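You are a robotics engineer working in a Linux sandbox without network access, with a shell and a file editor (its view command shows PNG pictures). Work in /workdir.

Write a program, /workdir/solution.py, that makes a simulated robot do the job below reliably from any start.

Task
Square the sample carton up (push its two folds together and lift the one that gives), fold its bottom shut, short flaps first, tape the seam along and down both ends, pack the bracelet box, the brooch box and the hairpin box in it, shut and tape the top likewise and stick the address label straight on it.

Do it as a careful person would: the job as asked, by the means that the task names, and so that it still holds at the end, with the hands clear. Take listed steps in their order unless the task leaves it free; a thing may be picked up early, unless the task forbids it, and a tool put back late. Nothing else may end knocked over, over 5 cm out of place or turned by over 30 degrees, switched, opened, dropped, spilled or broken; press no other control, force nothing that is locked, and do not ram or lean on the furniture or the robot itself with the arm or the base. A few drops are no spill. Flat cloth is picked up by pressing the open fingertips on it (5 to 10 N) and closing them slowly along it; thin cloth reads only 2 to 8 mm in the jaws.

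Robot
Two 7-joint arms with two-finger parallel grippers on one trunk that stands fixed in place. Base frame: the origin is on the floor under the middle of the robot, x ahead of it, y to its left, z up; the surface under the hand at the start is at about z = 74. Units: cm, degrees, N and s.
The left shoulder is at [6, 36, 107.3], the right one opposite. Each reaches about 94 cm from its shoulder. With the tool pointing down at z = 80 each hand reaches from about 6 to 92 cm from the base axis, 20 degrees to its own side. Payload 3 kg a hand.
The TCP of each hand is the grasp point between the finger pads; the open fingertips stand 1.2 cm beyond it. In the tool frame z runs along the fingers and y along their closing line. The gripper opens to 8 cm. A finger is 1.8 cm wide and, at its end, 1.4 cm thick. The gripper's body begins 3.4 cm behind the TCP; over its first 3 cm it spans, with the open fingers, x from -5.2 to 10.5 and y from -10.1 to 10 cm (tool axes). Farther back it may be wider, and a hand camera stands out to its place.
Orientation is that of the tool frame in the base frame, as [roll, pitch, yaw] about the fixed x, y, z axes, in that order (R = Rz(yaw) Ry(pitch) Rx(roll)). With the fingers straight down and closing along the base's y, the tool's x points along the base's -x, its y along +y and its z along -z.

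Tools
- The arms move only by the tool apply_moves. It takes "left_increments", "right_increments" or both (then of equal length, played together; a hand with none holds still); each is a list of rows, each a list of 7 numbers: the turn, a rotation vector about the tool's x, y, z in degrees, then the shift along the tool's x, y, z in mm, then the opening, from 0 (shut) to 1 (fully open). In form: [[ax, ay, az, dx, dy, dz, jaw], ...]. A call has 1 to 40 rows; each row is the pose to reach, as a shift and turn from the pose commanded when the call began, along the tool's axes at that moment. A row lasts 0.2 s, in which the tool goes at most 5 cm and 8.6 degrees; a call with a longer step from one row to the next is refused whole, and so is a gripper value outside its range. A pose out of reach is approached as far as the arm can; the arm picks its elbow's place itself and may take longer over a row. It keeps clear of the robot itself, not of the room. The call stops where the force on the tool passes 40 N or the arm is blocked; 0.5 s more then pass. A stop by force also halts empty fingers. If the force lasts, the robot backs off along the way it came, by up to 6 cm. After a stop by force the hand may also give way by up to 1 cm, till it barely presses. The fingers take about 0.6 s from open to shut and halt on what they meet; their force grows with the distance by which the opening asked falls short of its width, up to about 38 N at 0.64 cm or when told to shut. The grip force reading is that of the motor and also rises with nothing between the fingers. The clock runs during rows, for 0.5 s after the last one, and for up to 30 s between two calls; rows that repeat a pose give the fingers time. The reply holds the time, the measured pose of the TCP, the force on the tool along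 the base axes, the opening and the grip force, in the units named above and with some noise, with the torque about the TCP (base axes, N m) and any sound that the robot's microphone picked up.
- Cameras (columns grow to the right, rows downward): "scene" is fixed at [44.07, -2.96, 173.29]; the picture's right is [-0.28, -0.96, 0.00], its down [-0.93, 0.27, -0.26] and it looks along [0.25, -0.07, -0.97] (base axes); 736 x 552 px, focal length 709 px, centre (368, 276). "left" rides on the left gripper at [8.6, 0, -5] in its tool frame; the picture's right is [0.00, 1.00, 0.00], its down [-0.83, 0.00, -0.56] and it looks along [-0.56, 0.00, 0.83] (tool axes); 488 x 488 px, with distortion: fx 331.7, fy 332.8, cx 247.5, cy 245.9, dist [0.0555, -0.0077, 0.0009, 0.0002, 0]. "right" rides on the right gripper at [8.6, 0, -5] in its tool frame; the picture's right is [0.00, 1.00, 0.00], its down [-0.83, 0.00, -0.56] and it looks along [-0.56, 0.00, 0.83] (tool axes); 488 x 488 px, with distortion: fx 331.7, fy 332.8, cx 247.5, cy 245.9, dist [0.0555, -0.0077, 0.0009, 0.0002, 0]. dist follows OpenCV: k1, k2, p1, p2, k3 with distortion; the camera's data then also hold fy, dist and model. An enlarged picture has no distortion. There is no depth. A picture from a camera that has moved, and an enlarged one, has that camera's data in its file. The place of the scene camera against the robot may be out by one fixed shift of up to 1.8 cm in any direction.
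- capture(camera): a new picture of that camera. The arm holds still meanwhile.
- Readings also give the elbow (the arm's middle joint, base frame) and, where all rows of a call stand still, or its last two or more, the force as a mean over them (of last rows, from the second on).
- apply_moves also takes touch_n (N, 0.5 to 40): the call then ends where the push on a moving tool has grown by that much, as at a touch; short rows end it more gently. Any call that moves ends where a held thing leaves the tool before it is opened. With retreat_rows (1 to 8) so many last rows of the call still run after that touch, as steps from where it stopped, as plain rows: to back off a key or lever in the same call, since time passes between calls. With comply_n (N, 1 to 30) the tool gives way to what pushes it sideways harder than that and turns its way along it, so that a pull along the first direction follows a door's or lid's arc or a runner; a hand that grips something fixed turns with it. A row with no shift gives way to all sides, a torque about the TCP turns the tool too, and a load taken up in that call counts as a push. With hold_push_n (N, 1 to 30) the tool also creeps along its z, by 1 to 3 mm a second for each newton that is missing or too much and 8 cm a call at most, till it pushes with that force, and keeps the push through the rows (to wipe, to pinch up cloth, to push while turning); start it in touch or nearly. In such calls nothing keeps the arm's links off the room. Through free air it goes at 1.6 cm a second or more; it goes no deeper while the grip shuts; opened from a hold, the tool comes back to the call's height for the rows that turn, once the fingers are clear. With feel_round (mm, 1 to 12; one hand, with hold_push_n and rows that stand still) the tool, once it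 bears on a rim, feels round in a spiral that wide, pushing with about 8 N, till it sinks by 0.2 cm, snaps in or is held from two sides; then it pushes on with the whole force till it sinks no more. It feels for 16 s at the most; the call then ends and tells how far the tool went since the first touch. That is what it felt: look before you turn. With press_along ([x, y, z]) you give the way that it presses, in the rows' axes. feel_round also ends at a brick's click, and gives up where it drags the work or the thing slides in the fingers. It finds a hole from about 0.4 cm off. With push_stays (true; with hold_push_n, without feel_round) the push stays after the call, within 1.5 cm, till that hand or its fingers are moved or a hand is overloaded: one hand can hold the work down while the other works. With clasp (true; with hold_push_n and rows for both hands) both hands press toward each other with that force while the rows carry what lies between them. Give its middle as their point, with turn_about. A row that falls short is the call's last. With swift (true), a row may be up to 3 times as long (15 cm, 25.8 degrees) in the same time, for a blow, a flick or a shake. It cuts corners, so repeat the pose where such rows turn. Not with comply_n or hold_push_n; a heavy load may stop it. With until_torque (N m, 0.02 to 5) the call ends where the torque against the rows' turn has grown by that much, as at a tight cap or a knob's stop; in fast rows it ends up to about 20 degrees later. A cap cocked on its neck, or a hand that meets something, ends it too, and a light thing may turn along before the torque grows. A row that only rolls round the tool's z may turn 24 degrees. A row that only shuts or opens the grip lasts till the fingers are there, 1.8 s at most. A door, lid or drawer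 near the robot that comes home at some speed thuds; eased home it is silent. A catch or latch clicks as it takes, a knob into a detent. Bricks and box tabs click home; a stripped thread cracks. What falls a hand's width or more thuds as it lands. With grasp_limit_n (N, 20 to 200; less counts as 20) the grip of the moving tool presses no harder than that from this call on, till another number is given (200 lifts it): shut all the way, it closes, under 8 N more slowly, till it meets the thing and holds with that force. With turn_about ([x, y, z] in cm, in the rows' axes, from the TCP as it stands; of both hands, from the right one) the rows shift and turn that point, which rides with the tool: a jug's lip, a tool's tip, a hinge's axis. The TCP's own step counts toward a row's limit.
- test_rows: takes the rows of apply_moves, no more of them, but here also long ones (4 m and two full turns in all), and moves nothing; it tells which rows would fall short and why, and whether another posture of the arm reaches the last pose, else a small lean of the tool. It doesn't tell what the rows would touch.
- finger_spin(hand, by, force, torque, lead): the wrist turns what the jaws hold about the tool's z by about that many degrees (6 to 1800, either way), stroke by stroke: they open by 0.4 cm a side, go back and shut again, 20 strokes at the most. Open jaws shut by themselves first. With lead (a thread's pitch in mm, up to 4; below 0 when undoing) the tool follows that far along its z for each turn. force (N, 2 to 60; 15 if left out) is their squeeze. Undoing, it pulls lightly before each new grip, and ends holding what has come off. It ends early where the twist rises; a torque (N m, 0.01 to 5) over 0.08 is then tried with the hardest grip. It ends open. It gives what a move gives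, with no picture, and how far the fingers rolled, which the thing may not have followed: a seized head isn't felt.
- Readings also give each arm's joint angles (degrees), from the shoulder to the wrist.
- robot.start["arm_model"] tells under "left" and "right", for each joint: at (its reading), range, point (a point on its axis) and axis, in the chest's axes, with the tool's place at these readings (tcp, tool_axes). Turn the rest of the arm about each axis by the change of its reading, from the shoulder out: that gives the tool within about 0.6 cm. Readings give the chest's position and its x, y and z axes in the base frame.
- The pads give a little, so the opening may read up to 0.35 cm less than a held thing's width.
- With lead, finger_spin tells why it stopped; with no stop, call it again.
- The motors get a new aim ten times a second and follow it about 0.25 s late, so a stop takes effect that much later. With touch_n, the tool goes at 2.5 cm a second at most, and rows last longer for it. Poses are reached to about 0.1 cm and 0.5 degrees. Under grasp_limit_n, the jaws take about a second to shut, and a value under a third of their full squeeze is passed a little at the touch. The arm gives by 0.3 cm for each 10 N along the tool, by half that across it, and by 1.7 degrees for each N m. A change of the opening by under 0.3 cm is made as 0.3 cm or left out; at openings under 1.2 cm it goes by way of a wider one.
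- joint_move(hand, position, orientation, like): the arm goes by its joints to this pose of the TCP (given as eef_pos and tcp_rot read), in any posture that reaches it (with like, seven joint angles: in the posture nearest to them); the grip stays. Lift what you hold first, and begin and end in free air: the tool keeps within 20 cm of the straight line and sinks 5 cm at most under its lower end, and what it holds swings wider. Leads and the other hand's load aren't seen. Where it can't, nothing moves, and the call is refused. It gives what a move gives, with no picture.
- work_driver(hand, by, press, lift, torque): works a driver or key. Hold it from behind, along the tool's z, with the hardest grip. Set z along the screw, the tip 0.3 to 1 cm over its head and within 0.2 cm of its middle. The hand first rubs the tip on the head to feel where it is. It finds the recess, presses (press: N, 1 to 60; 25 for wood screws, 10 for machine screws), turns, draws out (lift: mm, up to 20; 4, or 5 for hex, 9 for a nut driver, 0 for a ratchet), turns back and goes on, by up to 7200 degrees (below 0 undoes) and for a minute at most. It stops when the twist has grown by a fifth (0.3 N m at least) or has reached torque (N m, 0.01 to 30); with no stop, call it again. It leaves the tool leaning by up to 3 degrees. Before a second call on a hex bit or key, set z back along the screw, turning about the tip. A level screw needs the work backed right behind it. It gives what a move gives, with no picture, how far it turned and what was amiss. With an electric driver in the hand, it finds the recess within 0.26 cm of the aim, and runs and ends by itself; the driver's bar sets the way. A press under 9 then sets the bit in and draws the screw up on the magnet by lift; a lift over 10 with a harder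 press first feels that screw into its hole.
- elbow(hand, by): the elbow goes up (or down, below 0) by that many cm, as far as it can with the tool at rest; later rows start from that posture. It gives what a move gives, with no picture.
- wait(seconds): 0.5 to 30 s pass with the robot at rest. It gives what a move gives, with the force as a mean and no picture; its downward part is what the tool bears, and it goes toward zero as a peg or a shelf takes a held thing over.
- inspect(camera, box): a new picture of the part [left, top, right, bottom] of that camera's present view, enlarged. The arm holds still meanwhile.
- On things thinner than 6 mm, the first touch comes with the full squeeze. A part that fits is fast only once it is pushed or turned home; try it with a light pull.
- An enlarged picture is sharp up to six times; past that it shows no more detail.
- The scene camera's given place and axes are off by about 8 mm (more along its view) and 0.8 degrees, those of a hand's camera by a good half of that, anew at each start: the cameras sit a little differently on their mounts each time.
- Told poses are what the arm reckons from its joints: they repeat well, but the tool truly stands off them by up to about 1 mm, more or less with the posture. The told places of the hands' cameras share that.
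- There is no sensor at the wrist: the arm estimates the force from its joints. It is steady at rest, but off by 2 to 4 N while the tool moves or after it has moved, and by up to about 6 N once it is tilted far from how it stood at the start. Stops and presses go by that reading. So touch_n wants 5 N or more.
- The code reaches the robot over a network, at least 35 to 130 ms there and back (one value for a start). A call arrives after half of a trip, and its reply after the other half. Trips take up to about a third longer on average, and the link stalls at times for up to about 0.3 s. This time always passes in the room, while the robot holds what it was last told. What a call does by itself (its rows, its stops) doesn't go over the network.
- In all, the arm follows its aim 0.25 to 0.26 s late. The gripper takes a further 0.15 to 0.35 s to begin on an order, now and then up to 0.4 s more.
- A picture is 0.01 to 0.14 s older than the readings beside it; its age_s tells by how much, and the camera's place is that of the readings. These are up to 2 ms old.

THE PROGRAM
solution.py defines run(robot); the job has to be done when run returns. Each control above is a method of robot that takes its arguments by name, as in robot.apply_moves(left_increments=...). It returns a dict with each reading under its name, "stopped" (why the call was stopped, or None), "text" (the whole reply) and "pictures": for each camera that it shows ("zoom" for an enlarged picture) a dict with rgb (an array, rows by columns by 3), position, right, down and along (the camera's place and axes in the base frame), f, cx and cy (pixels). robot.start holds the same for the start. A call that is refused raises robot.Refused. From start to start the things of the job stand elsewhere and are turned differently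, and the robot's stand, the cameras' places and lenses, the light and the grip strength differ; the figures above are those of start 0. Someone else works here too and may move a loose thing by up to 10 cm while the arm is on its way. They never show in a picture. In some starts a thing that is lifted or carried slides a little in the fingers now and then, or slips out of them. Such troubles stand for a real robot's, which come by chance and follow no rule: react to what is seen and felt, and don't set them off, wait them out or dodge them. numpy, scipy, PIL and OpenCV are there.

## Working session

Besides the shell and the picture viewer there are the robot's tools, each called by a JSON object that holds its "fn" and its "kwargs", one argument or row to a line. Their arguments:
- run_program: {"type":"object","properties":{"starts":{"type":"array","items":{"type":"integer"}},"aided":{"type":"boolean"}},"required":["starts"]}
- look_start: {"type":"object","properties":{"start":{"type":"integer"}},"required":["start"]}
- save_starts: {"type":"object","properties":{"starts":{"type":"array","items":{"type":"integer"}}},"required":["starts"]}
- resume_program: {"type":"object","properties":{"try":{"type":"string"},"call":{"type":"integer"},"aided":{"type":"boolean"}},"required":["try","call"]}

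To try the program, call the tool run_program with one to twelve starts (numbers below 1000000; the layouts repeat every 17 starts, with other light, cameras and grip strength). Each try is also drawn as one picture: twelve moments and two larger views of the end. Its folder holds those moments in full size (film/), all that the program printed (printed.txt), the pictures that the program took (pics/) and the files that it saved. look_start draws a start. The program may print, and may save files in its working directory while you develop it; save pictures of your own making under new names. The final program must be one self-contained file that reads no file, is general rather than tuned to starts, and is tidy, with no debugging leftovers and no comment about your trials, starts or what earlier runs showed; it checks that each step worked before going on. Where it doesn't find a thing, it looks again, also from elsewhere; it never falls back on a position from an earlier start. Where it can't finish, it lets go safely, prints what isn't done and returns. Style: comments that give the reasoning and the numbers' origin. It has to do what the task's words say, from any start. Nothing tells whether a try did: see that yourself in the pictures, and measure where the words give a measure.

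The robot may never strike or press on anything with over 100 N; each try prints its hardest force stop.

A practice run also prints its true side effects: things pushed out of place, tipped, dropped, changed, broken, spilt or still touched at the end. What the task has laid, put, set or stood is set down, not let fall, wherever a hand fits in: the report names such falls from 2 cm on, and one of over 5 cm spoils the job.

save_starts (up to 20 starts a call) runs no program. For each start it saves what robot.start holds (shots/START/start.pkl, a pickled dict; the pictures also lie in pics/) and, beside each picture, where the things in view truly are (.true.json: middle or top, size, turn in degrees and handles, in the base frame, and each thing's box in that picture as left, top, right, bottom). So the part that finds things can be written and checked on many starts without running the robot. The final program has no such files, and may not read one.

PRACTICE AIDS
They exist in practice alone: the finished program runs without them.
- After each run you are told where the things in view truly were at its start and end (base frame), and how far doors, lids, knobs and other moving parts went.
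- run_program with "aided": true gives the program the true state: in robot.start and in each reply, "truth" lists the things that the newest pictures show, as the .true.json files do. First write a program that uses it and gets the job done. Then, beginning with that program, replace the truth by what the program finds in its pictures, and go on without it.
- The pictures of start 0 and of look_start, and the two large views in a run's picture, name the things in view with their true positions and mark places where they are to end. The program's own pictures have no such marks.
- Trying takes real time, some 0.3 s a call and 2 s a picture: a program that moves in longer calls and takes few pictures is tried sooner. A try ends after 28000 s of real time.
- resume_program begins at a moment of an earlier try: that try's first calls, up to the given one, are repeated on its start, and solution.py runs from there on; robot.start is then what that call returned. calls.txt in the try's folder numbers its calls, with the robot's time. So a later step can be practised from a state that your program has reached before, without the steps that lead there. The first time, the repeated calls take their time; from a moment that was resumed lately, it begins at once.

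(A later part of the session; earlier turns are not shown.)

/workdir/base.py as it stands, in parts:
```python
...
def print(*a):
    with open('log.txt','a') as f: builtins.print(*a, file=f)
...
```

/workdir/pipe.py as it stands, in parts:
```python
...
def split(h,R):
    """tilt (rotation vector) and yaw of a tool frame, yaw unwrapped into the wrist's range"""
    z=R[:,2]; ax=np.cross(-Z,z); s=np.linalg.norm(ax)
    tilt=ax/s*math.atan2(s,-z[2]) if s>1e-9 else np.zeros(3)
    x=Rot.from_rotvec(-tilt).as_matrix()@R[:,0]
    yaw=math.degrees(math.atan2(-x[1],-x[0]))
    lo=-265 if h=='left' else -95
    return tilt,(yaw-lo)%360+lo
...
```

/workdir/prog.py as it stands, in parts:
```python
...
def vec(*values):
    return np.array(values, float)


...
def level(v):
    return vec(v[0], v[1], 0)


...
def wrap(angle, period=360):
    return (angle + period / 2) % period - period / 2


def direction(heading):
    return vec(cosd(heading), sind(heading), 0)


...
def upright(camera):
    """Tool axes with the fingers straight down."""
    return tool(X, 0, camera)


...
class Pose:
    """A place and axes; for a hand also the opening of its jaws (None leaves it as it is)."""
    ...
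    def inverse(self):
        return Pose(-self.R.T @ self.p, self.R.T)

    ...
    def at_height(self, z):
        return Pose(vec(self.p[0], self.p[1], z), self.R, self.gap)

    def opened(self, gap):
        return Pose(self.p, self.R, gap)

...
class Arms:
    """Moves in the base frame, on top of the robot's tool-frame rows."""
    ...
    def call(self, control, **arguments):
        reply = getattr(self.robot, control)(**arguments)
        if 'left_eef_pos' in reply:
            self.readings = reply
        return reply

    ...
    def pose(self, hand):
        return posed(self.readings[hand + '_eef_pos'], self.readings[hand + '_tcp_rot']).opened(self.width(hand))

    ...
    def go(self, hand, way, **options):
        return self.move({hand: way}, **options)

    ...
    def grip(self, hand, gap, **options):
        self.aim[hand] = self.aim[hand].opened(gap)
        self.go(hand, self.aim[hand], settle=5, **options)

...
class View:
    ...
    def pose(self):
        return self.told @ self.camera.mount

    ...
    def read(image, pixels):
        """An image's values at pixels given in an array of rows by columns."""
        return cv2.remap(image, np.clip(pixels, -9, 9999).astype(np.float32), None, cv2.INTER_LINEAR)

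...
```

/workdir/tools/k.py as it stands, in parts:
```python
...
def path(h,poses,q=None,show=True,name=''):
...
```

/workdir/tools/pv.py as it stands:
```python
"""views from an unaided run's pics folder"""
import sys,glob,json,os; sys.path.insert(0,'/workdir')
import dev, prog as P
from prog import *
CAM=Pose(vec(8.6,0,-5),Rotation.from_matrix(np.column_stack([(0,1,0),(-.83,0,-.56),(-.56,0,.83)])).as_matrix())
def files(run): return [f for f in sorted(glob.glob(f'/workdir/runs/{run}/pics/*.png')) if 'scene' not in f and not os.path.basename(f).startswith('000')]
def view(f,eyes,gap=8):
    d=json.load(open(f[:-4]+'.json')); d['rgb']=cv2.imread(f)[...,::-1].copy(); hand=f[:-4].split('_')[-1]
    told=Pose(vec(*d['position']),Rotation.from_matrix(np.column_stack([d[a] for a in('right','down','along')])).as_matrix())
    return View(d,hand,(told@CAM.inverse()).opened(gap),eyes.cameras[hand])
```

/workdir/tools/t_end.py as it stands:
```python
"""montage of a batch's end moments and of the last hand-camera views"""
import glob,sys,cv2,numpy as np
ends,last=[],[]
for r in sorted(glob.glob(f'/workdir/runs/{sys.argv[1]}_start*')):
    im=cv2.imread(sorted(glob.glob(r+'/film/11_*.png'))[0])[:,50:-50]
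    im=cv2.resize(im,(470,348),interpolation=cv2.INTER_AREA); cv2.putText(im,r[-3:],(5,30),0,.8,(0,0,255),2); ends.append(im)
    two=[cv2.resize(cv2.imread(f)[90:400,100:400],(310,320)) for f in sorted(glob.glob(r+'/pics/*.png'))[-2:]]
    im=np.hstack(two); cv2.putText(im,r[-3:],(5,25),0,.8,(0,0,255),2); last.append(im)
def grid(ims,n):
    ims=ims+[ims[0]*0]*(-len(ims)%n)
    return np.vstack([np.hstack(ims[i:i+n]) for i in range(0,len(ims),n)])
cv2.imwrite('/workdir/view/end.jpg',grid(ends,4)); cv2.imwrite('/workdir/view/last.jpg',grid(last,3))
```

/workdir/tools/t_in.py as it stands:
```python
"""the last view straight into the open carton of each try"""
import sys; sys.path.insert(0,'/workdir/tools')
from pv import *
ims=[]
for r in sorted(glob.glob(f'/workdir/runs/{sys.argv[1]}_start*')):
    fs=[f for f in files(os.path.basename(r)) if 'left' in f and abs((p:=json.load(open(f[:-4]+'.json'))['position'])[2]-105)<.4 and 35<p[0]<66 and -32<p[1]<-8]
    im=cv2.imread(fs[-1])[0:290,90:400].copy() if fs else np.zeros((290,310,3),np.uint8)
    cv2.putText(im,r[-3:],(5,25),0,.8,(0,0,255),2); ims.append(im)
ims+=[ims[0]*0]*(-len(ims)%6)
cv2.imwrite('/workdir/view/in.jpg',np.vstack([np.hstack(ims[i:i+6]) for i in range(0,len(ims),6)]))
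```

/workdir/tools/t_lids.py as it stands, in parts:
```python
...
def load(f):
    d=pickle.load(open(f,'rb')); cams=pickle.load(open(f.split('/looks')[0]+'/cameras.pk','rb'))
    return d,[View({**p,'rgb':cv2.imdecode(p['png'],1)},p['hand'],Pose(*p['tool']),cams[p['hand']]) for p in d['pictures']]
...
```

View /workdir/view/m.jpg

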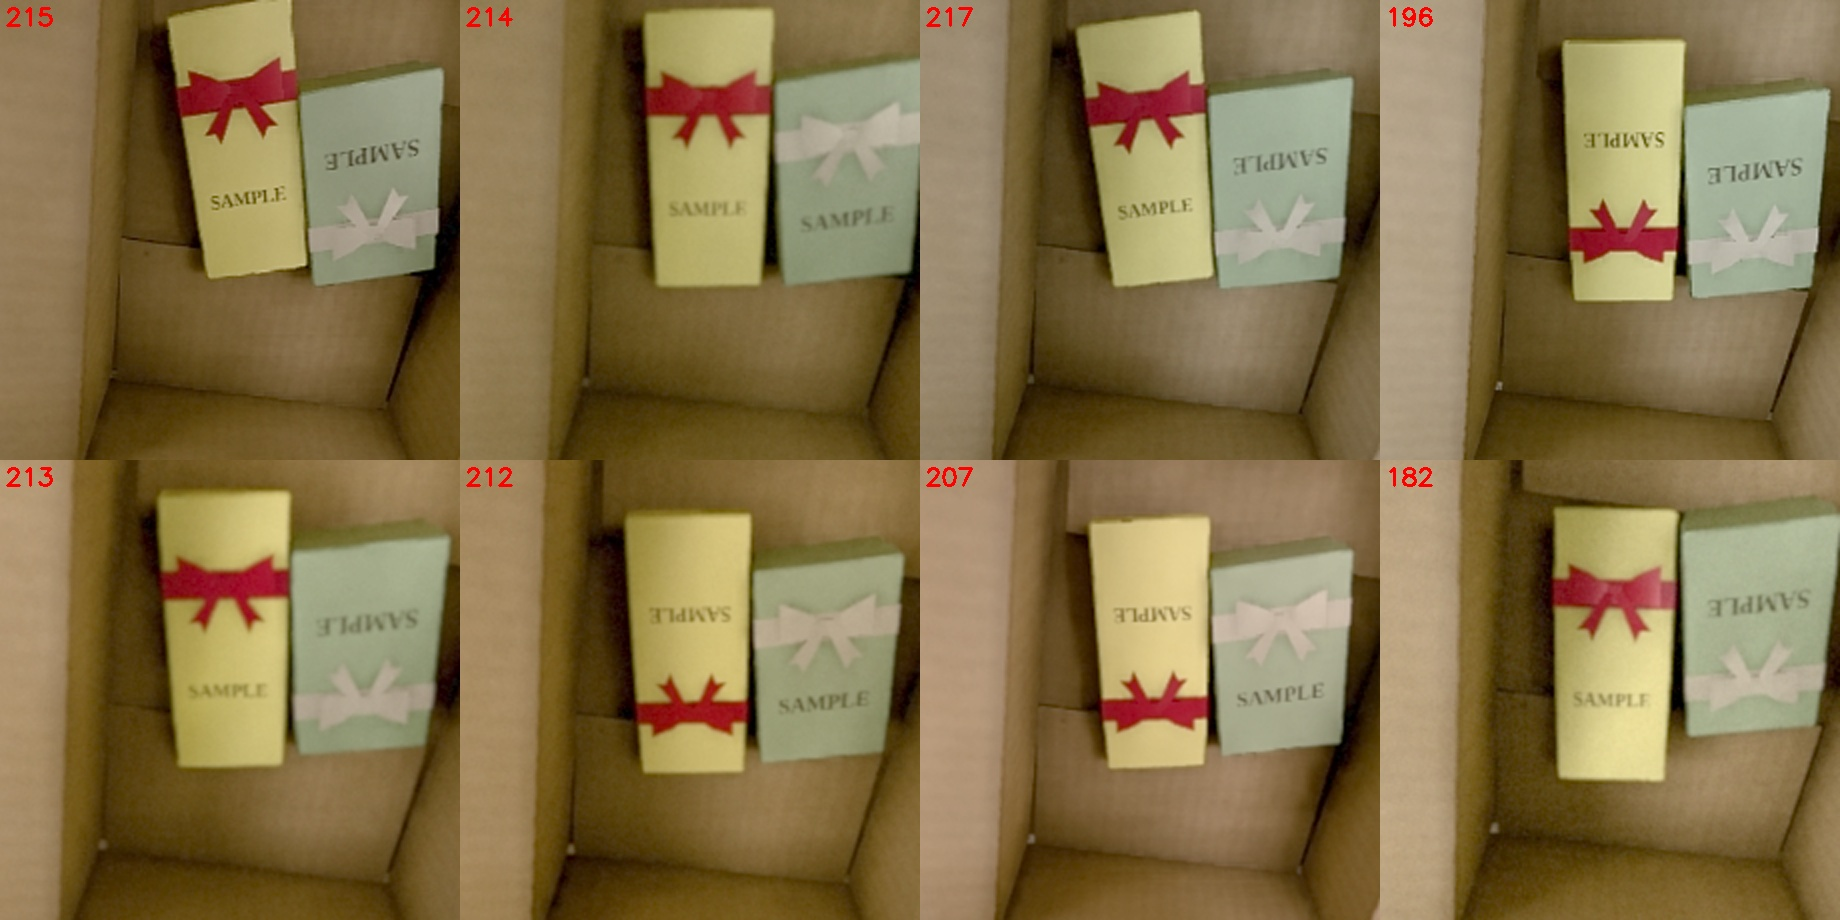

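```bash
cd /workdir
cat > tools/x_pack.py <<'EOF'
import sys; sys.path.insert(0,'/workdir'); sys.path.insert(0,'/workdir/tools')
import json
from prog import *
CAM=Pose(vec(8.6,0,-5),Rotation.from_matrix(np.column_stack([(0,1,0),(-.83,0,-.56),(-.56,0,.83)])).as_matrix())
def run(robot):
    L=open('/tmp/queue.txt').read().strip().split('\n'); open('/tmp/queue.txt','w').write('\n'.join(L[1:]))
    pic,al,ac,z,turn,wide,*mode=L[0].split(); al,ac,z,turn,wide=map(float,(al,ac,z,turn,wide))
    d=json.load(open(f'/workdir/runs/{pic}_left.json'))
    G=Pose(vec(*d['position']),Rotation.from_matrix(np.column_stack([d[a] for a in('right','down','along')])).as_matrix())@CAM.inverse()
    h=G.heading-10; a,n=direction(h),direction(h+90); c=level(G.p)+2.45*a-2.45*n
    arms=Arms(robot); arms.aim['left']=arms.aim['left'].opened(3.7)
    out=[' '.join(L[0].split()[1:])]
    def tell(tag):
        T={t['name']:t for t in arms.call('capture',camera='left')['truth']}
        o=tag
        for k in ('hairpin box','brooch box','sample carton'):
            if k in T:
                t=T[k]; p=vec(*t['centre'])-c
                o+=f" | {k[:2]} {p@a:.2f} {p@n:.2f} z{p[2]:.1f} y{wrap(t['yaw']-h,90):.0f} t{t['tilt']}"
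        out.append(o+' F'+str(np.round(arms.readings['left_ft_force'])))
    goal=Pose(c+al*a+ac*n+z*Z,upright(direction(h+turn)))
    arms.go('left',[goal.at_height(arms.aim['left'].p[2]),goal+4*Z],step=2)
    if 'v' in mode: tell('over')
    hit=arms.go('left',goal,step=0.4,touch_n=8)
    if 'v' in mode: tell(f'down {hit} {arms.pose("left").p[2]}')
    arms.grip('left',4.4+wide)
    if 'v' in mode: tell('open')
    arms.go('left',goal.at_height(100),settle=2)
    tell('end')
    print('\n'.join(out))
EOF
printf "import sys; sys.path.insert(0,'/workdir/tools')\nfrom x_pack import run\n" > solution.py
P=129_start215/pics/320; printf "$P -2.45 2.45 80.8 10 0.5 v\n" > /tmp/queue.txt
```

```text
(no output)
```

{"fn": "resume_program", "kwargs": {
  "try": "129_start215",
  "call": 267,
  "aided": true
}}

```text
start 215: the program crashed; ended at 606 s after 1 calls; force stops 2, the hardest at 49 N; side effects: sample carton front top is still touched; sample hairpin is still touched; picture: runs/130_start215/film.png
truly, at the start (base frame, cm): sample carton middle [76.6, -21.5, 74.2], turned -99.0 degrees; bracelet box middle [74.1, -0.4, 75.6], turned -32.0 degrees; sample carton inside top [72.4, -20.9, 81.8], turned -99.0 degrees; brooch box middle [62.7, -3.1, 75.8], turned 94.0 degrees; hairpin box middle [73.9, 14.4, 75.5], turned -169.0 degrees; address label middle [88.4, 9.3, 81.5], turned -98.0 degrees; sample carton back bottom flap middle [65.8, -35.1, 75.1], turned to 0.0 degrees (shut 90.0, open 0.0); sample carton right bottom flap middle [65.6, -38.6, 74.4], turned to -0.0 degrees (shut 90.0, open 0.0); sample carton front bottom flap middle [68.0, -20.2, 74.2], turned to 0.0 degrees (shut 90.0, open 0.0); sample carton left bottom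 flap middle [69.0, -16.8, 74.8], turned to 0.0 degrees (shut 90.0, open 0.0); sample carton back wall middle [74.3, -36.4, 75.1], turned to 178.0 degrees (shut 90.0, open 0.0); sample carton left wall middle [77.1, -18.1, 74.8], turned to 2.0 degrees (shut 90.0, open 0.0); sample carton back top flap middle [82.8, -37.7, 75.1], turned to 0.0 degrees (shut 90.0, open 0.0)
truly, at the end (base frame, cm): sample carton middle [54.7, -15.5, 79.0], turned -57.0 degrees; bracelet box middle [49.8, 22.0, 75.6], turned -90.0 degrees; sample carton inside top [48.3, -19.7, 74.8], turned -57.0 degrees; brooch box middle [52.4, -18.0, 76.6], turned 33.0 degrees; hairpin box middle [57.2, -14.3, 90.0], turned -140.0 degrees; address label middle [88.4, 9.3, 81.5], turned -98.0 degrees; sample carton front top flap middle [54.6, -15.6, 87.6], turned to 1.7 degrees (shut 90.0, open 0.0); sample carton left top flap middle [42.3, -10.5, 87.2], turned to -0.9 degrees (shut 90.0, open 0.0); sample carton right top flap middle [54.6, -29.3, 87.2], turned to 0.1 degrees (shut 90.0, open 0.0); sample carton back top flap middle [42.1, -24.5, 87.6], turned to -1.4 degrees (shut 90.0, open 0.0); sample carton left wall middle [42.3, -10.6, 79.0], turned to 87.4 degrees (shut 90.0, open 0.0); sample carton front bottom flap middle [51.5, -17.6, 74.2], turned to 90.3 degrees (shut 90.0, open 0.0); sample carton left bottom flap middle [44.6, -13.7, 74.6], turned to 90.7 degrees (shut 90.0, open 0.0); sample carton right wall middle [54.6, -29.3, 79.0], turned to 87.4 degrees (shut 90.0, open 0.0); sample carton back wall middle [42.2, -24.4, 79.0], turned to 92.6 degrees (shut 90.0, open 0.0); sample carton right bottom flap middle [52.3, -26.2, 74.8], turned to 93.1 degrees (shut 90.0, open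 0.0)
truly, parts that move: sample carton back bottom flap turns from 90 (shut) to 0 (open) degrees: 0 at the start, -7.2 to 90.5 on the way, 90.4 at the end; sample carton right bottom flap turns from 90 (shut) to 0 (open) degrees: -0 at the start, -0.1 to 161.5 on the way, 93.1 at the end; sample carton front bottom flap turns from 90 (shut) to 0 (open) degrees: 0 at the start, -0.4 to 90.3 on the way, 90.3 at the end; sample carton left bottom flap turns from 90 (shut) to 0 (open) degrees: 0 at the start, 0 to 144.2 on the way, 90.7 at the end; sample carton back wall turns from 90 (shut) to 0 (open) degrees: 178 at the start, 73.2 to 178 on the way, 92.6 at the end; sample carton left wall turns from 90 (shut) to 0 (open) degrees: 2 at the start, 2 to 106.8 on the way, 87.4 at the end; sample carton back top flap turns from 90 (shut) to 0 (open) degrees: 0 at the start, -1.4 to 2 on the way, -1.4 at the end; sample carton left top flap turns from 90 (shut) to 0 (open) degrees: 0 at the start, -0.9 to 0 on the way, -0.9 at the end
Traceback (most recent call last):
  File "/workdir/tools/x_pack.py", line 22, in run
    arms.go('left',[goal.at_height(arms.aim['left'].p[2]),goal+4*Z],step=2)
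    ~~~~~~~^^^^^^^^^^^^^^^^^^^^^^^^^^^^^^^^^^^^^^^^^^^^^^^^^^^^^^^^^^^^^^^^
  File "/workdir/prog.py", line 232, in go
    return self.move({hand: way}, **options)
           ~~~~~~~~~^^^^^^^^^^^^^^^^^^^^^^^^
  File "/workdir/prog.py", line 228, in move
    raise self.snag(stopped or f'the {short[0]} hand fell short of its pose')
prog.Snag: stopped in row 5 (left hand): the force on the tool passed its limit at 40 N (the readings are from after the stop); the commanded pose is now the measured one
```

```bash
cd /workdir; python3 - <<'EOF'
import glob
for r,lo in (('129_start214',299),('129_start213',295)):
    fs=[f for f in sorted(glob.glob(f'/workdir/runs/{r}/pics/*.png')) if '/000' not in f]
    caps=[l.split()[:2] for l in open(f'/workdir/runs/{r}/calls.txt') if 'capture' in l]
    print(len(fs),len(caps),[(f.split('/')[-1],c) for f,c in zip(fs,caps) if lo<=int(f.split('/')[-1][:3])<lo+10])
EOF
```

```text
70 70 [('299_left.png', ['258', '608.4']), ('300_right.png', ['259', '608.4']), ('305_left.png', ['264', '618.2']), ('307_right.png', ['266', '619.1'])]
68 68 [('295_left.png', ['250', '583.7']), ('296_right.png', ['251', '583.8']), ('301_left.png', ['256', '593.7']), ('303_right.png', ['258', '594.5'])]
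```

```bash
cd /workdir; P=129_start214/pics/305; printf "$P -2.45 2.45 80.8 10 0.5 v\n" > /tmp/queue.txt
```

```text
(no output)
```

{"fn": "resume_program", "kwargs": {
  "try": "129_start214",
  "call": 259,
  "aided": true
}}

```text
start 214: the program ran to its end; ended at 618 s after 8 calls; force stops 0; side effects: none; picture: runs/131_start214/film.png
truly, at the start (base frame, cm): sample carton middle [64.6, -25.3, 74.2], turned -94.0 degrees; bracelet box middle [73.5, -1.5, 75.6], turned -75.0 degrees; sample carton inside top [60.4, -25.1, 81.8], turned -94.0 degrees; brooch box middle [65.2, 13.9, 75.8], turned -99.0 degrees; hairpin box middle [51.2, -7.2, 75.5], turned 92.0 degrees; address label middle [84.9, 8.7, 81.5], turned -89.0 degrees; sample carton back bottom flap middle [55.0, -39.7, 75.1], turned to 0.0 degrees (shut 90.0, open 0.0); sample carton back wall middle [63.6, -40.3, 75.1], turned to 178.0 degrees (shut 90.0, open 0.0); sample carton front bottom flap middle [56.0, -24.8, 74.2], turned to 0.0 degrees (shut 90.0, open 0.0); sample carton left bottom flap middle [56.6, -21.3, 74.8], turned to 0.0 degrees (shut 90.0, open 0.0); sample carton left wall middle [64.8, -21.8, 74.8], turned to 2.0 degrees (shut 90.0, open 0.0); blue tape gun middle [61.2, -59.4, 76.9], turned 14.0 degrees; sample carton back top flap middle [72.2, -40.9, 75.1], turned to 0.0 degrees (shut 90.0, open 0.0); label feeder middle [87.5, 8.7, 77.7], turned -89.0 degrees; sample carton front top flap middle [73.2, -25.9, 74.2], turned to 0.0 degrees (shut 90.0, open 0.0); sample carton left top flap middle [73.1, -22.4, 74.8], turned to 0.0 degrees (shut 90.0, open 0.0)
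truly, at the end (base frame, cm): sample carton middle [61.0, -11.4, 79.0], turned -60.0 degrees; bracelet box middle [42.0, 25.9, 75.6], turned -90.0 degrees; sample carton inside top [54.3, -15.3, 74.8], turned -60.0 degrees; brooch box middle [52.8, -17.3, 76.7], turned -133.0 degrees; hairpin box middle [57.0, -14.1, 76.6], turned -140.0 degrees; address label middle [84.9, 8.7, 81.5], turned -89.0 degrees; sample carton left top flap middle [48.8, -5.9, 87.2], turned to -0.9 degrees (shut 90.0, open 0.0); sample carton front top flap middle [64.1, -9.6, 85.0], turned to -72.3 degrees (shut 90.0, open 0.0); sample carton right top flap middle [60.2, -25.2, 87.2], turned to 0.1 degrees (shut 90.0, open 0.0); sample carton back top flap middle [44.8, -21.7, 84.6], turned to -78.4 degrees (shut 90.0, open 0.0); sample carton left wall middle [48.8, -6.0, 79.0], turned to 87.4 degrees (shut 90.0, open 0.0); sample carton back wall middle [48.1, -19.8, 79.0], turned to 92.6 degrees (shut 90.0, open 0.0); sample carton right wall middle [60.2, -25.2, 79.0], turned to 87.4 degrees (shut 90.0, open 0.0); sample carton left bottom flap middle [50.9, -9.2, 74.6], turned to 91.3 degrees (shut 90.0, open 0.0); sample carton front bottom flap middle [57.7, -13.4, 74.2], turned to 90.3 degrees (shut 90.0, open 0.0); sample carton back bottom flap middle [51.4, -17.8, 74.2], turned to 90.4 degrees (shut 90.0, open 0.0)
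truly, parts that move: sample carton back bottom flap turns from 90 (shut) to 0 (open) degrees: 0 at the start, -7 to 90.6 on the way, 90.4 at the end; sample carton back wall turns from 90 (shut) to 0 (open) degrees: 178 at the start, 72.5 to 178 on the way, 92.6 at the end; sample carton front bottom flap turns from 90 (shut) to 0 (open) degrees: 0 at the start, -0.4 to 90.5 on the way, 90.3 at the end; sample carton left bottom flap turns from 90 (shut) to 0 (open) degrees: 0 at the start, 0 to 145.8 on the way, 91.3 at the end; sample carton left wall turns from 90 (shut) to 0 (open) degrees: 2 at the start, 2 to 107.5 on the way, 87.4 at the end; sample carton back top flap turns from 90 (shut) to 0 (open) degrees: 0 at the start, -149.7 to 2.6 on the way, -78.4 at the end; sample carton front top flap turns from 90 (shut) to 0 (open) degrees: 0 at the start, -139.4 to 1.9 on the way, -72.3 at the end; sample carton left top flap turns from 90 (shut) to 0 (open) degrees: 0 at the start, -1 to 0 on the way, -0.9 at the end
-2.45 2.45 80.8 10 0.5 v
over | ha 0.20 2.87 z82.2 y10 t20 | br 0.63 -2.35 z76.7 y17 t7 | sa -0.34 7.70 z79.0 y-0 t90 F[-0.  0. -0.]
down False 80.92 | ha 0.26 2.96 z78.3 y10 t20 | br 0.63 -2.35 z76.7 y17 t7 | sa -0.34 7.70 z79.0 y-0 t90 F[1. 1. 3.]
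open | ha -0.02 2.89 z76.6 y10 t3 | br 0.63 -2.35 z76.7 y17 t7 | sa -0.34 7.70 z79.0 y-0 t90 F[-0. -0.  2.]
end | ha -0.02 2.89 z76.6 y10 t3 | br 0.63 -2.35 z76.7 y17 t7 | sa -0.34 7.70 z79.0 y-0 t90 F[0. 0. 1.]
```

```bash
cd /workdir; P=129_start214/pics/305; printf "$P -2.45 2.45 80.8 10 0.5\n$P -2.45 2.1 80.8 10 0.5 v\n$P -2.1 2.45 80.8 10 0.5 v\n$P -3.1 2.45 80.8 10 0.5 v\n" > /tmp/queue.txt
```

```text
(no output)
```

{"fn": "resume_program", "kwargs": {
  "try": "129_start214",
  "call": 259,
  "aided": true
}}

```text
start 214: the program ran to its end; ended at 618 s after 5 calls; force stops 0; side effects: none; picture: runs/132_start214/film.png
truly, at the start (base frame, cm): sample carton middle [64.6, -25.3, 74.2], turned -94.0 degrees; bracelet box middle [73.5, -1.5, 75.6], turned -75.0 degrees; sample carton inside top [60.4, -25.1, 81.8], turned -94.0 degrees; brooch box middle [65.2, 13.9, 75.8], turned -99.0 degrees; hairpin box middle [51.2, -7.2, 75.5], turned 92.0 degrees; address label middle [84.9, 8.7, 81.5], turned -89.0 degrees; sample carton back bottom flap middle [55.0, -39.7, 75.1], turned to 0.0 degrees (shut 90.0, open 0.0); sample carton back wall middle [63.6, -40.3, 75.1], turned to 178.0 degrees (shut 90.0, open 0.0); sample carton front bottom flap middle [56.0, -24.8, 74.2], turned to 0.0 degrees (shut 90.0, open 0.0); sample carton left bottom flap middle [56.6, -21.3, 74.8], turned to 0.0 degrees (shut 90.0, open 0.0); sample carton left wall middle [64.8, -21.8, 74.8], turned to 2.0 degrees (shut 90.0, open 0.0); blue tape gun middle [61.2, -59.4, 76.9], turned 14.0 degrees; sample carton back top flap middle [72.2, -40.9, 75.1], turned to 0.0 degrees (shut 90.0, open 0.0); label feeder middle [87.5, 8.7, 77.7],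 turned -89.0 degrees; sample carton front top flap middle [73.2, -25.9, 74.2], turned to 0.0 degrees (shut 90.0, open 0.0); sample carton left top flap middle [73.1, -22.4, 74.8], turned to 0.0 degrees (shut 90.0, open 0.0)
truly, at the end (base frame, cm): sample carton middle [61.0, -11.4, 79.0], turned -60.0 degrees; bracelet box middle [42.0, 25.9, 75.6], turned -90.0 degrees; sample carton inside top [54.4, -15.3, 74.8], turned -60.0 degrees; brooch box middle [52.9, -17.3, 76.7], turned -133.0 degrees; hairpin box middle [56.9, -13.8, 76.6], turned -140.0 degrees; address label middle [84.9, 8.7, 81.5], turned -89.0 degrees; sample carton left top flap middle [48.8, -5.9, 87.2], turned to -0.9 degrees (shut 90.0, open 0.0); sample carton front top flap middle [64.1, -9.6, 85.0], turned to -72.3 degrees (shut 90.0, open 0.0); sample carton right top flap middle [60.2, -25.2, 87.2], turned to 0.1 degrees (shut 90.0, open 0.0); sample carton back top flap middle [44.9, -21.6, 84.6], turned to -78.3 degrees (shut 90.0, open 0.0); sample carton left wall middle [48.9, -5.9, 79.0], turned to 87.4 degrees (shut 90.0, open 0.0); sample carton back wall middle [48.1, -19.7, 79.0], turned to 92.6 degrees (shut 90.0, open 0.0); sample carton right wall middle [60.2, -25.2, 79.0], turned to 87.4 degrees (shut 90.0, open 0.0); sample carton left bottom flap middle [50.9, -9.1, 74.6], turned to 90.9 degrees (shut 90.0, open 0.0); sample carton front bottom flap middle [57.7, -13.3, 74.2], turned to 90.3 degrees (shut 90.0, open 0.0); sample carton back bottom flap middle [51.4, -17.8, 74.2], turned to 90.4 degrees (shut 90.0, open 0.0)
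truly, parts that move: sample carton back bottom flap turns from 90 (shut) to 0 (open) degrees: 0 at the start, 0 to 90.4 on the way, 90.4 at the end; sample carton back wall turns from 90 (shut) to 0 (open) degrees: 178 at the start, 92.6 to 178 on the way, 92.6 at the end; sample carton front bottom flap turns from 90 (shut) to 0 (open) degrees: 0 at the start, 0 to 90.3 on the way, 90.3 at the end; sample carton left bottom flap turns from 90 (shut) to 0 (open) degrees: 0 at the start, 0 to 91.4 on the way, 90.9 at the end; sample carton left wall turns from 90 (shut) to 0 (open) degrees: 2 at the start, 2 to 87.4 on the way, 87.4 at the end; sample carton back top flap turns from 90 (shut) to 0 (open) degrees: 0 at the start, -78.4 to 0 on the way, -78.3 at the end; sample carton front top flap turns from 90 (shut) to 0 (open) degrees: 0 at the start, -84.7 to 0 on the way, -72.3 at the end; sample carton left top flap turns from 90 (shut) to 0 (open) degrees: 0 at the start, -0.9 to 0 on the way, -0.9 at the end
-2.45 2.45 80.8 10 0.5
end | ha -0.33 2.95 z76.6 y10 t3 | br 0.69 -2.27 z76.7 y17 t7 | sa -0.34 7.70 z79.0 y-0 t90 F[-0. -1. -1.]
```

{"fn": "resume_program", "kwargs": {
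  "try": "129_start214",
  "call": 259,
  "aided": true
}}

```text
start 214: the program ran to its end; ended at 618 s after 8 calls; force stops 0; side effects: none; picture: runs/133_start214/film.png
truly, at the start (base frame, cm): sample carton middle [64.6, -25.3, 74.2], turned -94.0 degrees; bracelet box middle [73.5, -1.5, 75.6], turned -75.0 degrees; sample carton inside top [60.4, -25.1, 81.8], turned -94.0 degrees; brooch box middle [65.2, 13.9, 75.8], turned -99.0 degrees; hairpin box middle [51.2, -7.2, 75.5], turned 92.0 degrees; address label middle [84.9, 8.7, 81.5], turned -89.0 degrees; sample carton back bottom flap middle [55.0, -39.7, 75.1], turned to 0.0 degrees (shut 90.0, open 0.0); sample carton back wall middle [63.6, -40.3, 75.1], turned to 178.0 degrees (shut 90.0, open 0.0); sample carton front bottom flap middle [56.0, -24.8, 74.2], turned to 0.0 degrees (shut 90.0, open 0.0); sample carton left bottom flap middle [56.6, -21.3, 74.8], turned to 0.0 degrees (shut 90.0, open 0.0); sample carton left wall middle [64.8, -21.8, 74.8], turned to 2.0 degrees (shut 90.0, open 0.0); blue tape gun middle [61.2, -59.4, 76.9], turned 14.0 degrees; sample carton back top flap middle [72.2, -40.9, 75.1], turned to 0.0 degrees (shut 90.0, open 0.0); label feeder middle [87.5, 8.7, 77.7], turned -89.0 degrees; sample carton front top flap middle [73.2, -25.9, 74.2], turned to 0.0 degrees (shut 90.0, open 0.0); sample carton left top flap middle [73.1, -22.4, 74.8], turned to 0.0 degrees (shut 90.0, open 0.0)
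truly, at the end (base frame, cm): sample carton middle [61.0, -11.4, 79.0], turned -60.0 degrees; bracelet box middle [42.0, 25.9, 75.6], turned -90.0 degrees; sample carton inside top [54.4, -15.3, 74.8], turned -60.0 degrees; brooch box middle [53.0, -17.4, 76.4], turned -133.0 degrees; hairpin box middle [58.6, -13.4, 77.0], turned -56.0 degrees; address label middle [84.9, 8.7, 81.5], turned -89.0 degrees; sample carton left top flap middle [48.8, -5.9, 87.2], turned to -0.9 degrees (shut 90.0, open 0.0); sample carton front top flap middle [64.1, -9.6, 85.0], turned to -72.3 degrees (shut 90.0, open 0.0); sample carton right top flap middle [60.2, -25.2, 87.2], turned to 0.1 degrees (shut 90.0, open 0.0); sample carton back top flap middle [44.9, -21.7, 84.6], turned to -78.4 degrees (shut 90.0, open 0.0); sample carton left wall middle [48.8, -6.0, 79.0], turned to 87.4 degrees (shut 90.0, open 0.0); sample carton back wall middle [48.1, -19.8, 79.0], turned to 92.6 degrees (shut 90.0, open 0.0); sample carton right wall middle [60.2, -25.2, 79.0], turned to 87.4 degrees (shut 90.0, open 0.0); sample carton front bottom flap middle [57.7, -13.3, 74.2], turned to 90.3 degrees (shut 90.0, open 0.0); sample carton left bottom flap middle [50.9, -9.2, 74.6], turned to 90.4 degrees (shut 90.0, open 0.0); sample carton back bottom flap middle [51.4, -17.8, 74.2], turned to 90.3 degrees (shut 90.0, open 0.0)
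truly, parts that move: sample carton back bottom flap turns from 90 (shut) to 0 (open) degrees: 0 at the start, 0 to 90.4 on the way, 90.3 at the end; sample carton back wall turns from 90 (shut) to 0 (open) degrees: 178 at the start, 92.6 to 178 on the way, 92.6 at the end; sample carton front bottom flap turns from 90 (shut) to 0 (open) degrees: 0 at the start, 0 to 90.3 on the way, 90.3 at the end; sample carton left bottom flap turns from 90 (shut) to 0 (open) degrees: 0 at the start, 0 to 91.4 on the way, 90.4 at the end; sample carton left wall turns from 90 (shut) to 0 (open) degrees: 2 at the start, 2 to 87.4 on the way, 87.4 at the end; sample carton back top flap turns from 90 (shut) to 0 (open) degrees: 0 at the start, -78.4 to 0 on the way, -78.4 at the end; sample carton front top flap turns from 90 (shut) to 0 (open) degrees: 0 at the start, -72.6 to 0 on the way, -72.3 at the end; sample carton left top flap turns from 90 (shut) to 0 (open) degrees: 0 at the start, -0.9 to 0 on the way, -0.9 at the end
-2.45 2.1 80.8 10 0.5 v
over | ha 0.23 2.51 z82.1 y10 t20 | br 0.63 -2.35 z76.7 y17 t7 | sa -0.34 7.70 z79.0 y-0 t90 F[-0. -0. -0.]
down True 81.69 | ha 0.77 2.66 z80.1 y10 t3 | br 0.77 -2.32 z76.4 y17 t3 | sa -0.34 7.70 z79.0 y-0 t90 F[ 0. -0.  0.]
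open | ha 0.18 4.62 z77.0 y4 t90 | br 0.82 -2.23 z76.4 y17 t3 | sa -0.34 7.70 z79.0 y-0 t90 F[0. 0. 1.]
end | ha 0.18 4.62 z77.0 y4 t90 | br 0.82 -2.23 z76.4 y17 t3 | sa -0.34 7.70 z79.0 y-0 t90 F[0. 0. 0.]
```

{"fn": "resume_program", "kwargs": {
  "try": "129_start214",
  "call": 259,
  "aided": true
}}

```text
start 214: the program ran to its end; ended at 618 s after 8 calls; force stops 0; side effects: none; picture: runs/134_start214/film.png
truly, at the start (base frame, cm): sample carton middle [64.6, -25.3, 74.2], turned -94.0 degrees; bracelet box middle [73.5, -1.5, 75.6], turned -75.0 degrees; sample carton inside top [60.4, -25.1, 81.8], turned -94.0 degrees; brooch box middle [65.2, 13.9, 75.8], turned -99.0 degrees; hairpin box middle [51.2, -7.2, 75.5], turned 92.0 degrees; address label middle [84.9, 8.7, 81.5], turned -89.0 degrees; sample carton back bottom flap middle [55.0, -39.7, 75.1], turned to 0.0 degrees (shut 90.0, open 0.0); sample carton back wall middle [63.6, -40.3, 75.1], turned to 178.0 degrees (shut 90.0, open 0.0); sample carton front bottom flap middle [56.0, -24.8, 74.2], turned to 0.0 degrees (shut 90.0, open 0.0); sample carton left bottom flap middle [56.6, -21.3, 74.8], turned to 0.0 degrees (shut 90.0, open 0.0); sample carton left wall middle [64.8, -21.8, 74.8], turned to 2.0 degrees (shut 90.0, open 0.0); blue tape gun middle [61.2, -59.4, 76.9], turned 14.0 degrees; sample carton back top flap middle [72.2, -40.9, 75.1], turned to 0.0 degrees (shut 90.0, open 0.0); label feeder middle [87.5, 8.7, 77.7], turned -89.0 degrees; sample carton front top flap middle [73.2, -25.9, 74.2], turned to 0.0 degrees (shut 90.0, open 0.0); sample carton left top flap middle [73.1, -22.4, 74.8], turned to 0.0 degrees (shut 90.0, open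 0.0)
truly, at the end (base frame, cm): sample carton middle [61.0, -11.4, 79.0], turned -60.0 degrees; bracelet box middle [42.0, 25.9, 75.6], turned -90.0 degrees; sample carton inside top [54.4, -15.3, 74.8], turned -60.0 degrees; brooch box middle [52.8, -17.3, 76.7], turned -134.0 degrees; hairpin box middle [57.2, -14.3, 76.6], turned -139.0 degrees; address label middle [84.9, 8.7, 81.5], turned -89.0 degrees; sample carton left top flap middle [48.8, -5.9, 87.2], turned to -0.9 degrees (shut 90.0, open 0.0); sample carton front top flap middle [64.1, -9.6, 85.0], turned to -72.3 degrees (shut 90.0, open 0.0); sample carton right top flap middle [60.2, -25.2, 87.2], turned to 0.1 degrees (shut 90.0, open 0.0); sample carton back top flap middle [44.9, -21.6, 84.6], turned to -78.3 degrees (shut 90.0, open 0.0); sample carton left wall middle [48.9, -5.9, 79.0], turned to 87.4 degrees (shut 90.0, open 0.0); sample carton back wall middle [48.1, -19.7, 79.0], turned to 92.6 degrees (shut 90.0, open 0.0); sample carton right wall middle [60.2, -25.2, 79.0], turned to 87.4 degrees (shut 90.0, open 0.0); sample carton front bottom flap middle [57.7, -13.3, 74.2], turned to 90.3 degrees (shut 90.0, open 0.0); sample carton left bottom flap middle [50.9, -9.1, 74.6], turned to 91.3 degrees (shut 90.0, open 0.0); sample carton back bottom flap middle [51.4, -17.8, 74.2], turned to 90.4 degrees (shut 90.0, open 0.0)
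truly, parts that move: sample carton back bottom flap turns from 90 (shut) to 0 (open) degrees: 0 at the start, 0 to 90.4 on the way, 90.4 at the end; sample carton back wall turns from 90 (shut) to 0 (open) degrees: 178 at the start, 92.6 to 178 on the way, 92.6 at the end; sample carton front bottom flap turns from 90 (shut) to 0 (open) degrees: 0 at the start, 0 to 90.3 on the way, 90.3 at the end; sample carton left bottom flap turns from 90 (shut) to 0 (open) degrees: 0 at the start, 0 to 91.4 on the way, 91.3 at the end; sample carton left wall turns from 90 (shut) to 0 (open) degrees: 2 at the start, 2 to 87.4 on the way, 87.4 at the end; sample carton back top flap turns from 90 (shut) to 0 (open) degrees: 0 at the start, -78.4 to 0 on the way, -78.3 at the end; sample carton front top flap turns from 90 (shut) to 0 (open) degrees: 0 at the start, -85.2 to 0 on the way, -72.3 at the end; sample carton left top flap turns from 90 (shut) to 0 (open) degrees: 0 at the start, -0.9 to 0 on the way, -0.9 at the end
-2.1 2.45 80.8 10 0.5 v
over | ha 0.56 2.89 z82.2 y10 t20 | br 0.63 -2.35 z76.7 y17 t7 | sa -0.34 7.70 z79.0 y-0 t90 F[ 0. -0.  0.]
down False 80.87 | ha 0.61 2.98 z78.3 y10 t20 | br 0.63 -2.35 z76.7 y16 t7 | sa -0.34 7.70 z79.0 y-0 t90 F[1. 0. 4.]
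open | ha 0.26 2.96 z76.6 y11 t3 | br 0.63 -2.35 z76.7 y16 t7 | sa -0.34 7.70 z79.0 y-0 t90 F[ 0. -1.  3.]
end | ha 0.26 2.96 z76.6 y11 t2 | br 0.63 -2.35 z76.7 y16 t7 | sa -0.34 7.70 z79.0 y-0 t90 F[-0. -1.  0.]
```

{"fn": "resume_program", "kwargs": {
  "try": "129_start214",
  "call": 259,
  "aided": true
}}

```text
start 214: the program ran to its end; ended at 618 s after 8 calls; force stops 0; side effects: none; picture: runs/135_start214/film.png
truly, at the start (base frame, cm): sample carton middle [64.6, -25.3, 74.2], turned -94.0 degrees; bracelet box middle [73.5, -1.5, 75.6], turned -75.0 degrees; sample carton inside top [60.4, -25.1, 81.8], turned -94.0 degrees; brooch box middle [65.2, 13.9, 75.8], turned -99.0 degrees; hairpin box middle [51.2, -7.2, 75.5], turned 92.0 degrees; address label middle [84.9, 8.7, 81.5], turned -89.0 degrees; sample carton back bottom flap middle [55.0, -39.7, 75.1], turned to 0.0 degrees (shut 90.0, open 0.0); sample carton back wall middle [63.6, -40.3, 75.1], turned to 178.0 degrees (shut 90.0, open 0.0); sample carton front bottom flap middle [56.0, -24.8, 74.2], turned to 0.0 degrees (shut 90.0, open 0.0); sample carton left bottom flap middle [56.6, -21.3, 74.8], turned to 0.0 degrees (shut 90.0, open 0.0); sample carton left wall middle [64.8, -21.8, 74.8], turned to 2.0 degrees (shut 90.0, open 0.0); blue tape gun middle [61.2, -59.4, 76.9], turned 14.0 degrees; sample carton back top flap middle [72.2, -40.9, 75.1], turned to 0.0 degrees (shut 90.0, open 0.0); label feeder middle [87.5, 8.7, 77.7], turned -89.0 degrees; sample carton front top flap middle [73.2, -25.9, 74.2], turned to 0.0 degrees (shut 90.0, open 0.0); sample carton left top flap middle [73.1, -22.4, 74.8], turned to 0.0 degrees (shut 90.0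, open 0.0)
truly, at the end (base frame, cm): sample carton middle [61.0, -11.4, 79.0], turned -60.0 degrees; bracelet box middle [42.0, 25.9, 75.6], turned -90.0 degrees; sample carton inside top [54.4, -15.3, 74.8], turned -60.0 degrees; brooch box middle [52.8, -17.3, 76.7], turned -133.0 degrees; hairpin box middle [56.6, -13.5, 76.6], turned -140.0 degrees; address label middle [84.9, 8.7, 81.5], turned -89.0 degrees; sample carton left top flap middle [48.8, -5.9, 87.2], turned to -0.9 degrees (shut 90.0, open 0.0); sample carton front top flap middle [64.1, -9.6, 85.0], turned to -72.3 degrees (shut 90.0, open 0.0); sample carton right top flap middle [60.2, -25.2, 87.2], turned to 0.1 degrees (shut 90.0, open 0.0); sample carton back top flap middle [44.8, -21.7, 84.6], turned to -78.3 degrees (shut 90.0, open 0.0); sample carton left wall middle [48.8, -6.0, 79.0], turned to 87.4 degrees (shut 90.0, open 0.0); sample carton back wall middle [48.1, -19.8, 79.0], turned to 92.6 degrees (shut 90.0, open 0.0); sample carton right wall middle [60.2, -25.2, 79.0], turned to 87.4 degrees (shut 90.0, open 0.0); sample carton left bottom flap middle [50.9, -9.2, 74.6], turned to 91.3 degrees (shut 90.0, open 0.0); sample carton front bottom flap middle [57.7, -13.3, 74.2], turned to 90.3 degrees (shut 90.0, open 0.0); sample carton back bottom flap middle [51.4, -17.8, 74.2], turned to 90.4 degrees (shut 90.0, open 0.0)
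truly, parts that move: sample carton back bottom flap turns from 90 (shut) to 0 (open) degrees: 0 at the start, 0 to 90.4 on the way, 90.4 at the end; sample carton back wall turns from 90 (shut) to 0 (open) degrees: 178 at the start, 92.6 to 178 on the way, 92.6 at the end; sample carton front bottom flap turns from 90 (shut) to 0 (open) degrees: 0 at the start, 0 to 90.3 on the way, 90.3 at the end; sample carton left bottom flap turns from 90 (shut) to 0 (open) degrees: 0 at the start, 0 to 91.4 on the way, 91.3 at the end; sample carton left wall turns from 90 (shut) to 0 (open) degrees: 2 at the start, 2 to 87.4 on the way, 87.4 at the end; sample carton back top flap turns from 90 (shut) to 0 (open) degrees: 0 at the start, -78.4 to 0 on the way, -78.3 at the end; sample carton front top flap turns from 90 (shut) to 0 (open) degrees: 0 at the start, -84.8 to 0 on the way, -72.3 at the end; sample carton left top flap turns from 90 (shut) to 0 (open) degrees: 0 at the start, -0.9 to 0 on the way, -0.9 at the end
-3.1 2.45 80.8 10 0.5 v
over | ha -0.46 2.91 z82.2 y10 t20 | br 0.63 -2.35 z76.7 y17 t7 | sa -0.34 7.70 z79.0 y-0 t90 F[-0. -0. -0.]
down False 80.93 | ha -0.41 3.00 z78.3 y10 t20 | br 0.63 -2.35 z76.7 y17 t7 | sa -0.34 7.70 z79.0 y-0 t90 F[ 1. -1.  3.]
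open | ha -0.74 2.84 z76.6 y10 t2 | br 0.63 -2.35 z76.7 y17 t7 | sa -0.34 7.70 z79.0 y-0 t90 F[ 0. -1.  2.]
end | ha -0.74 2.84 z76.6 y10 t2 | br 0.63 -2.35 z76.7 y17 t7 | sa -0.34 7.70 z79.0 y-0 t90 F[-0. -0.  0.]
```

```bash
cd /workdir; cp view/solution_129.py solution.py; cmp solution.py runs/129_start205/solution.py && echo same; cmp solution.py prog.py && echo same_prog; wc solution.py; awk 'length>120' solution.py | wc -l; grep -n "PACKING" -A12 solution.py | head -80; cat tools/x_pack.py
```

```text
same
same_prog
  2168  14500 115176 solution.py
0
1109:    PACKING = {'brooch': (1.9, -2.0, 80.8, 194), 'hairpin': (-2.45, 2.45, 80.8, 10), 'bracelet': (0, 1.25, 81.0, -90)}
1110-
1111-    def __init__(self, robot):
1112-        self.arms = Arms(robot)
1113-        self.eyes = Eyes(self.arms)
1114-        self.troubles = Snag, robot.Refused
1115-        self.carton = self.gun = self.gun_home = self.label = self.leaflet = None
1116-        self.next_carton = None     # what the step in hand is about to make of the carton
1117-        self.boxes = {}             # those on the table
1118-        self.packed = []
1119-        self.creased, self.taped = set(), set()     # the carton's stages in which that has been done
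1120-        self.tape_gaps = {}         # for each of them, once it has been checked
1121-        self.labelled = False
--
1405:        along, across, z, turn = self.PACKING[name]
1406-
1407-        def choose(box):
1408-            return max(((self.room_for('left', box @ grip, self.obstacles(name)), 'left', grip)
1409-                        for grip in self.packing_grips(name)), key=first)
1410-
1411-        def goal():
1412-            k = self.carton
1413-            return Pose(k.c + along * k.a + across * k.n + z * Z, upright(direction(k.heading + turn)))
1414-        self.view_carton(hands=['right'], apart=24)
1415-        _, grip = self.take_box(name, choose)
1416-        self.carry_box('left', name, grip, goal())
1417-        self.carton = self.eyes.carton(self.eyes.look(*HANDS), self.carton)
--
1429:        return next(name for name in self.PACKING if name not in self.packed)
1430-
1431-    def note_packed(self, views):
1432-        name = self.next_box()
1433-        if any(self.eyes.shows_inside(name, view, self.carton) for view in views):
1434-            self.packed.append(name)
1435-            del self.boxes[name]
1436-
1437-    # ------------------------------------------------------------ setting the carton up
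1438-
1439-    def drag_way(self):
1440-        """Poses of the flat carton on a way to its place that passes gun, feeder and leaflet."""
1441-        k = self.carton
import sys; sys.path.insert(0,'/workdir'); sys.path.insert(0,'/workdir/tools')
import json
from prog import *
CAM=Pose(vec(8.6,0,-5),Rotation.from_matrix(np.column_stack([(0,1,0),(-.83,0,-.56),(-.56,0,.83)])).as_matrix())
def run(robot):
    L=open('/tmp/queue.txt').read().strip().split('\n'); open('/tmp/queue.txt','w').write('\n'.join(L[1:]))
    pic,al,ac,z,turn,wide,*mode=L[0].split(); al,ac,z,turn,wide=map(float,(al,ac,z,turn,wide))
    d=json.load(open(f'/workdir/runs/{pic}_left.json'))
    G=Pose(vec(*d['position']),Rotation.from_matrix(np.column_stack([d[a] for a in('right','down','along')])).as_matrix())@CAM.inverse()
    h=G.heading-10; a,n=direction(h),direction(h+90); c=level(G.p)+2.45*a-2.45*n
    arms=Arms(robot); arms.aim['left']=arms.aim['left'].opened(3.7)
    out=[' '.join(L[0].split()[1:])]
    def tell(tag):
        T={t['name']:t for t in arms.call('capture',camera='left')['truth']}
        o=tag
        for k in ('hairpin box','brooch box','sample carton'):
            if k in T:
                t=T[k]; p=vec(*t['centre'])-c
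                o+=f" | {k[:2]} {p@a:.2f} {p@n:.2f} z{p[2]:.1f} y{wrap(t['yaw']-h,90):.0f} t{t['tilt']}"
        out.append(o+' F'+str(np.round(arms.readings['left_ft_force'])))
    goal=Pose(c+al*a+ac*n+z*Z,upright(direction(h+turn)))
    arms.go('left',[goal.at_height(arms.aim['left'].p[2]),goal+4*Z],step=2)
    if 'v' in mode: tell('over')
    hit=arms.go('left',goal,step=0.4,touch_n=8)
    if 'v' in mode: tell(f'down {hit} {arms.pose("left").p[2]}')
    arms.grip('left',4.4+wide)
    if 'v' in mode: tell('open')
    arms.go('left',goal.at_height(100),settle=2)
    tell('end')
    print('\n'.join(out))
```

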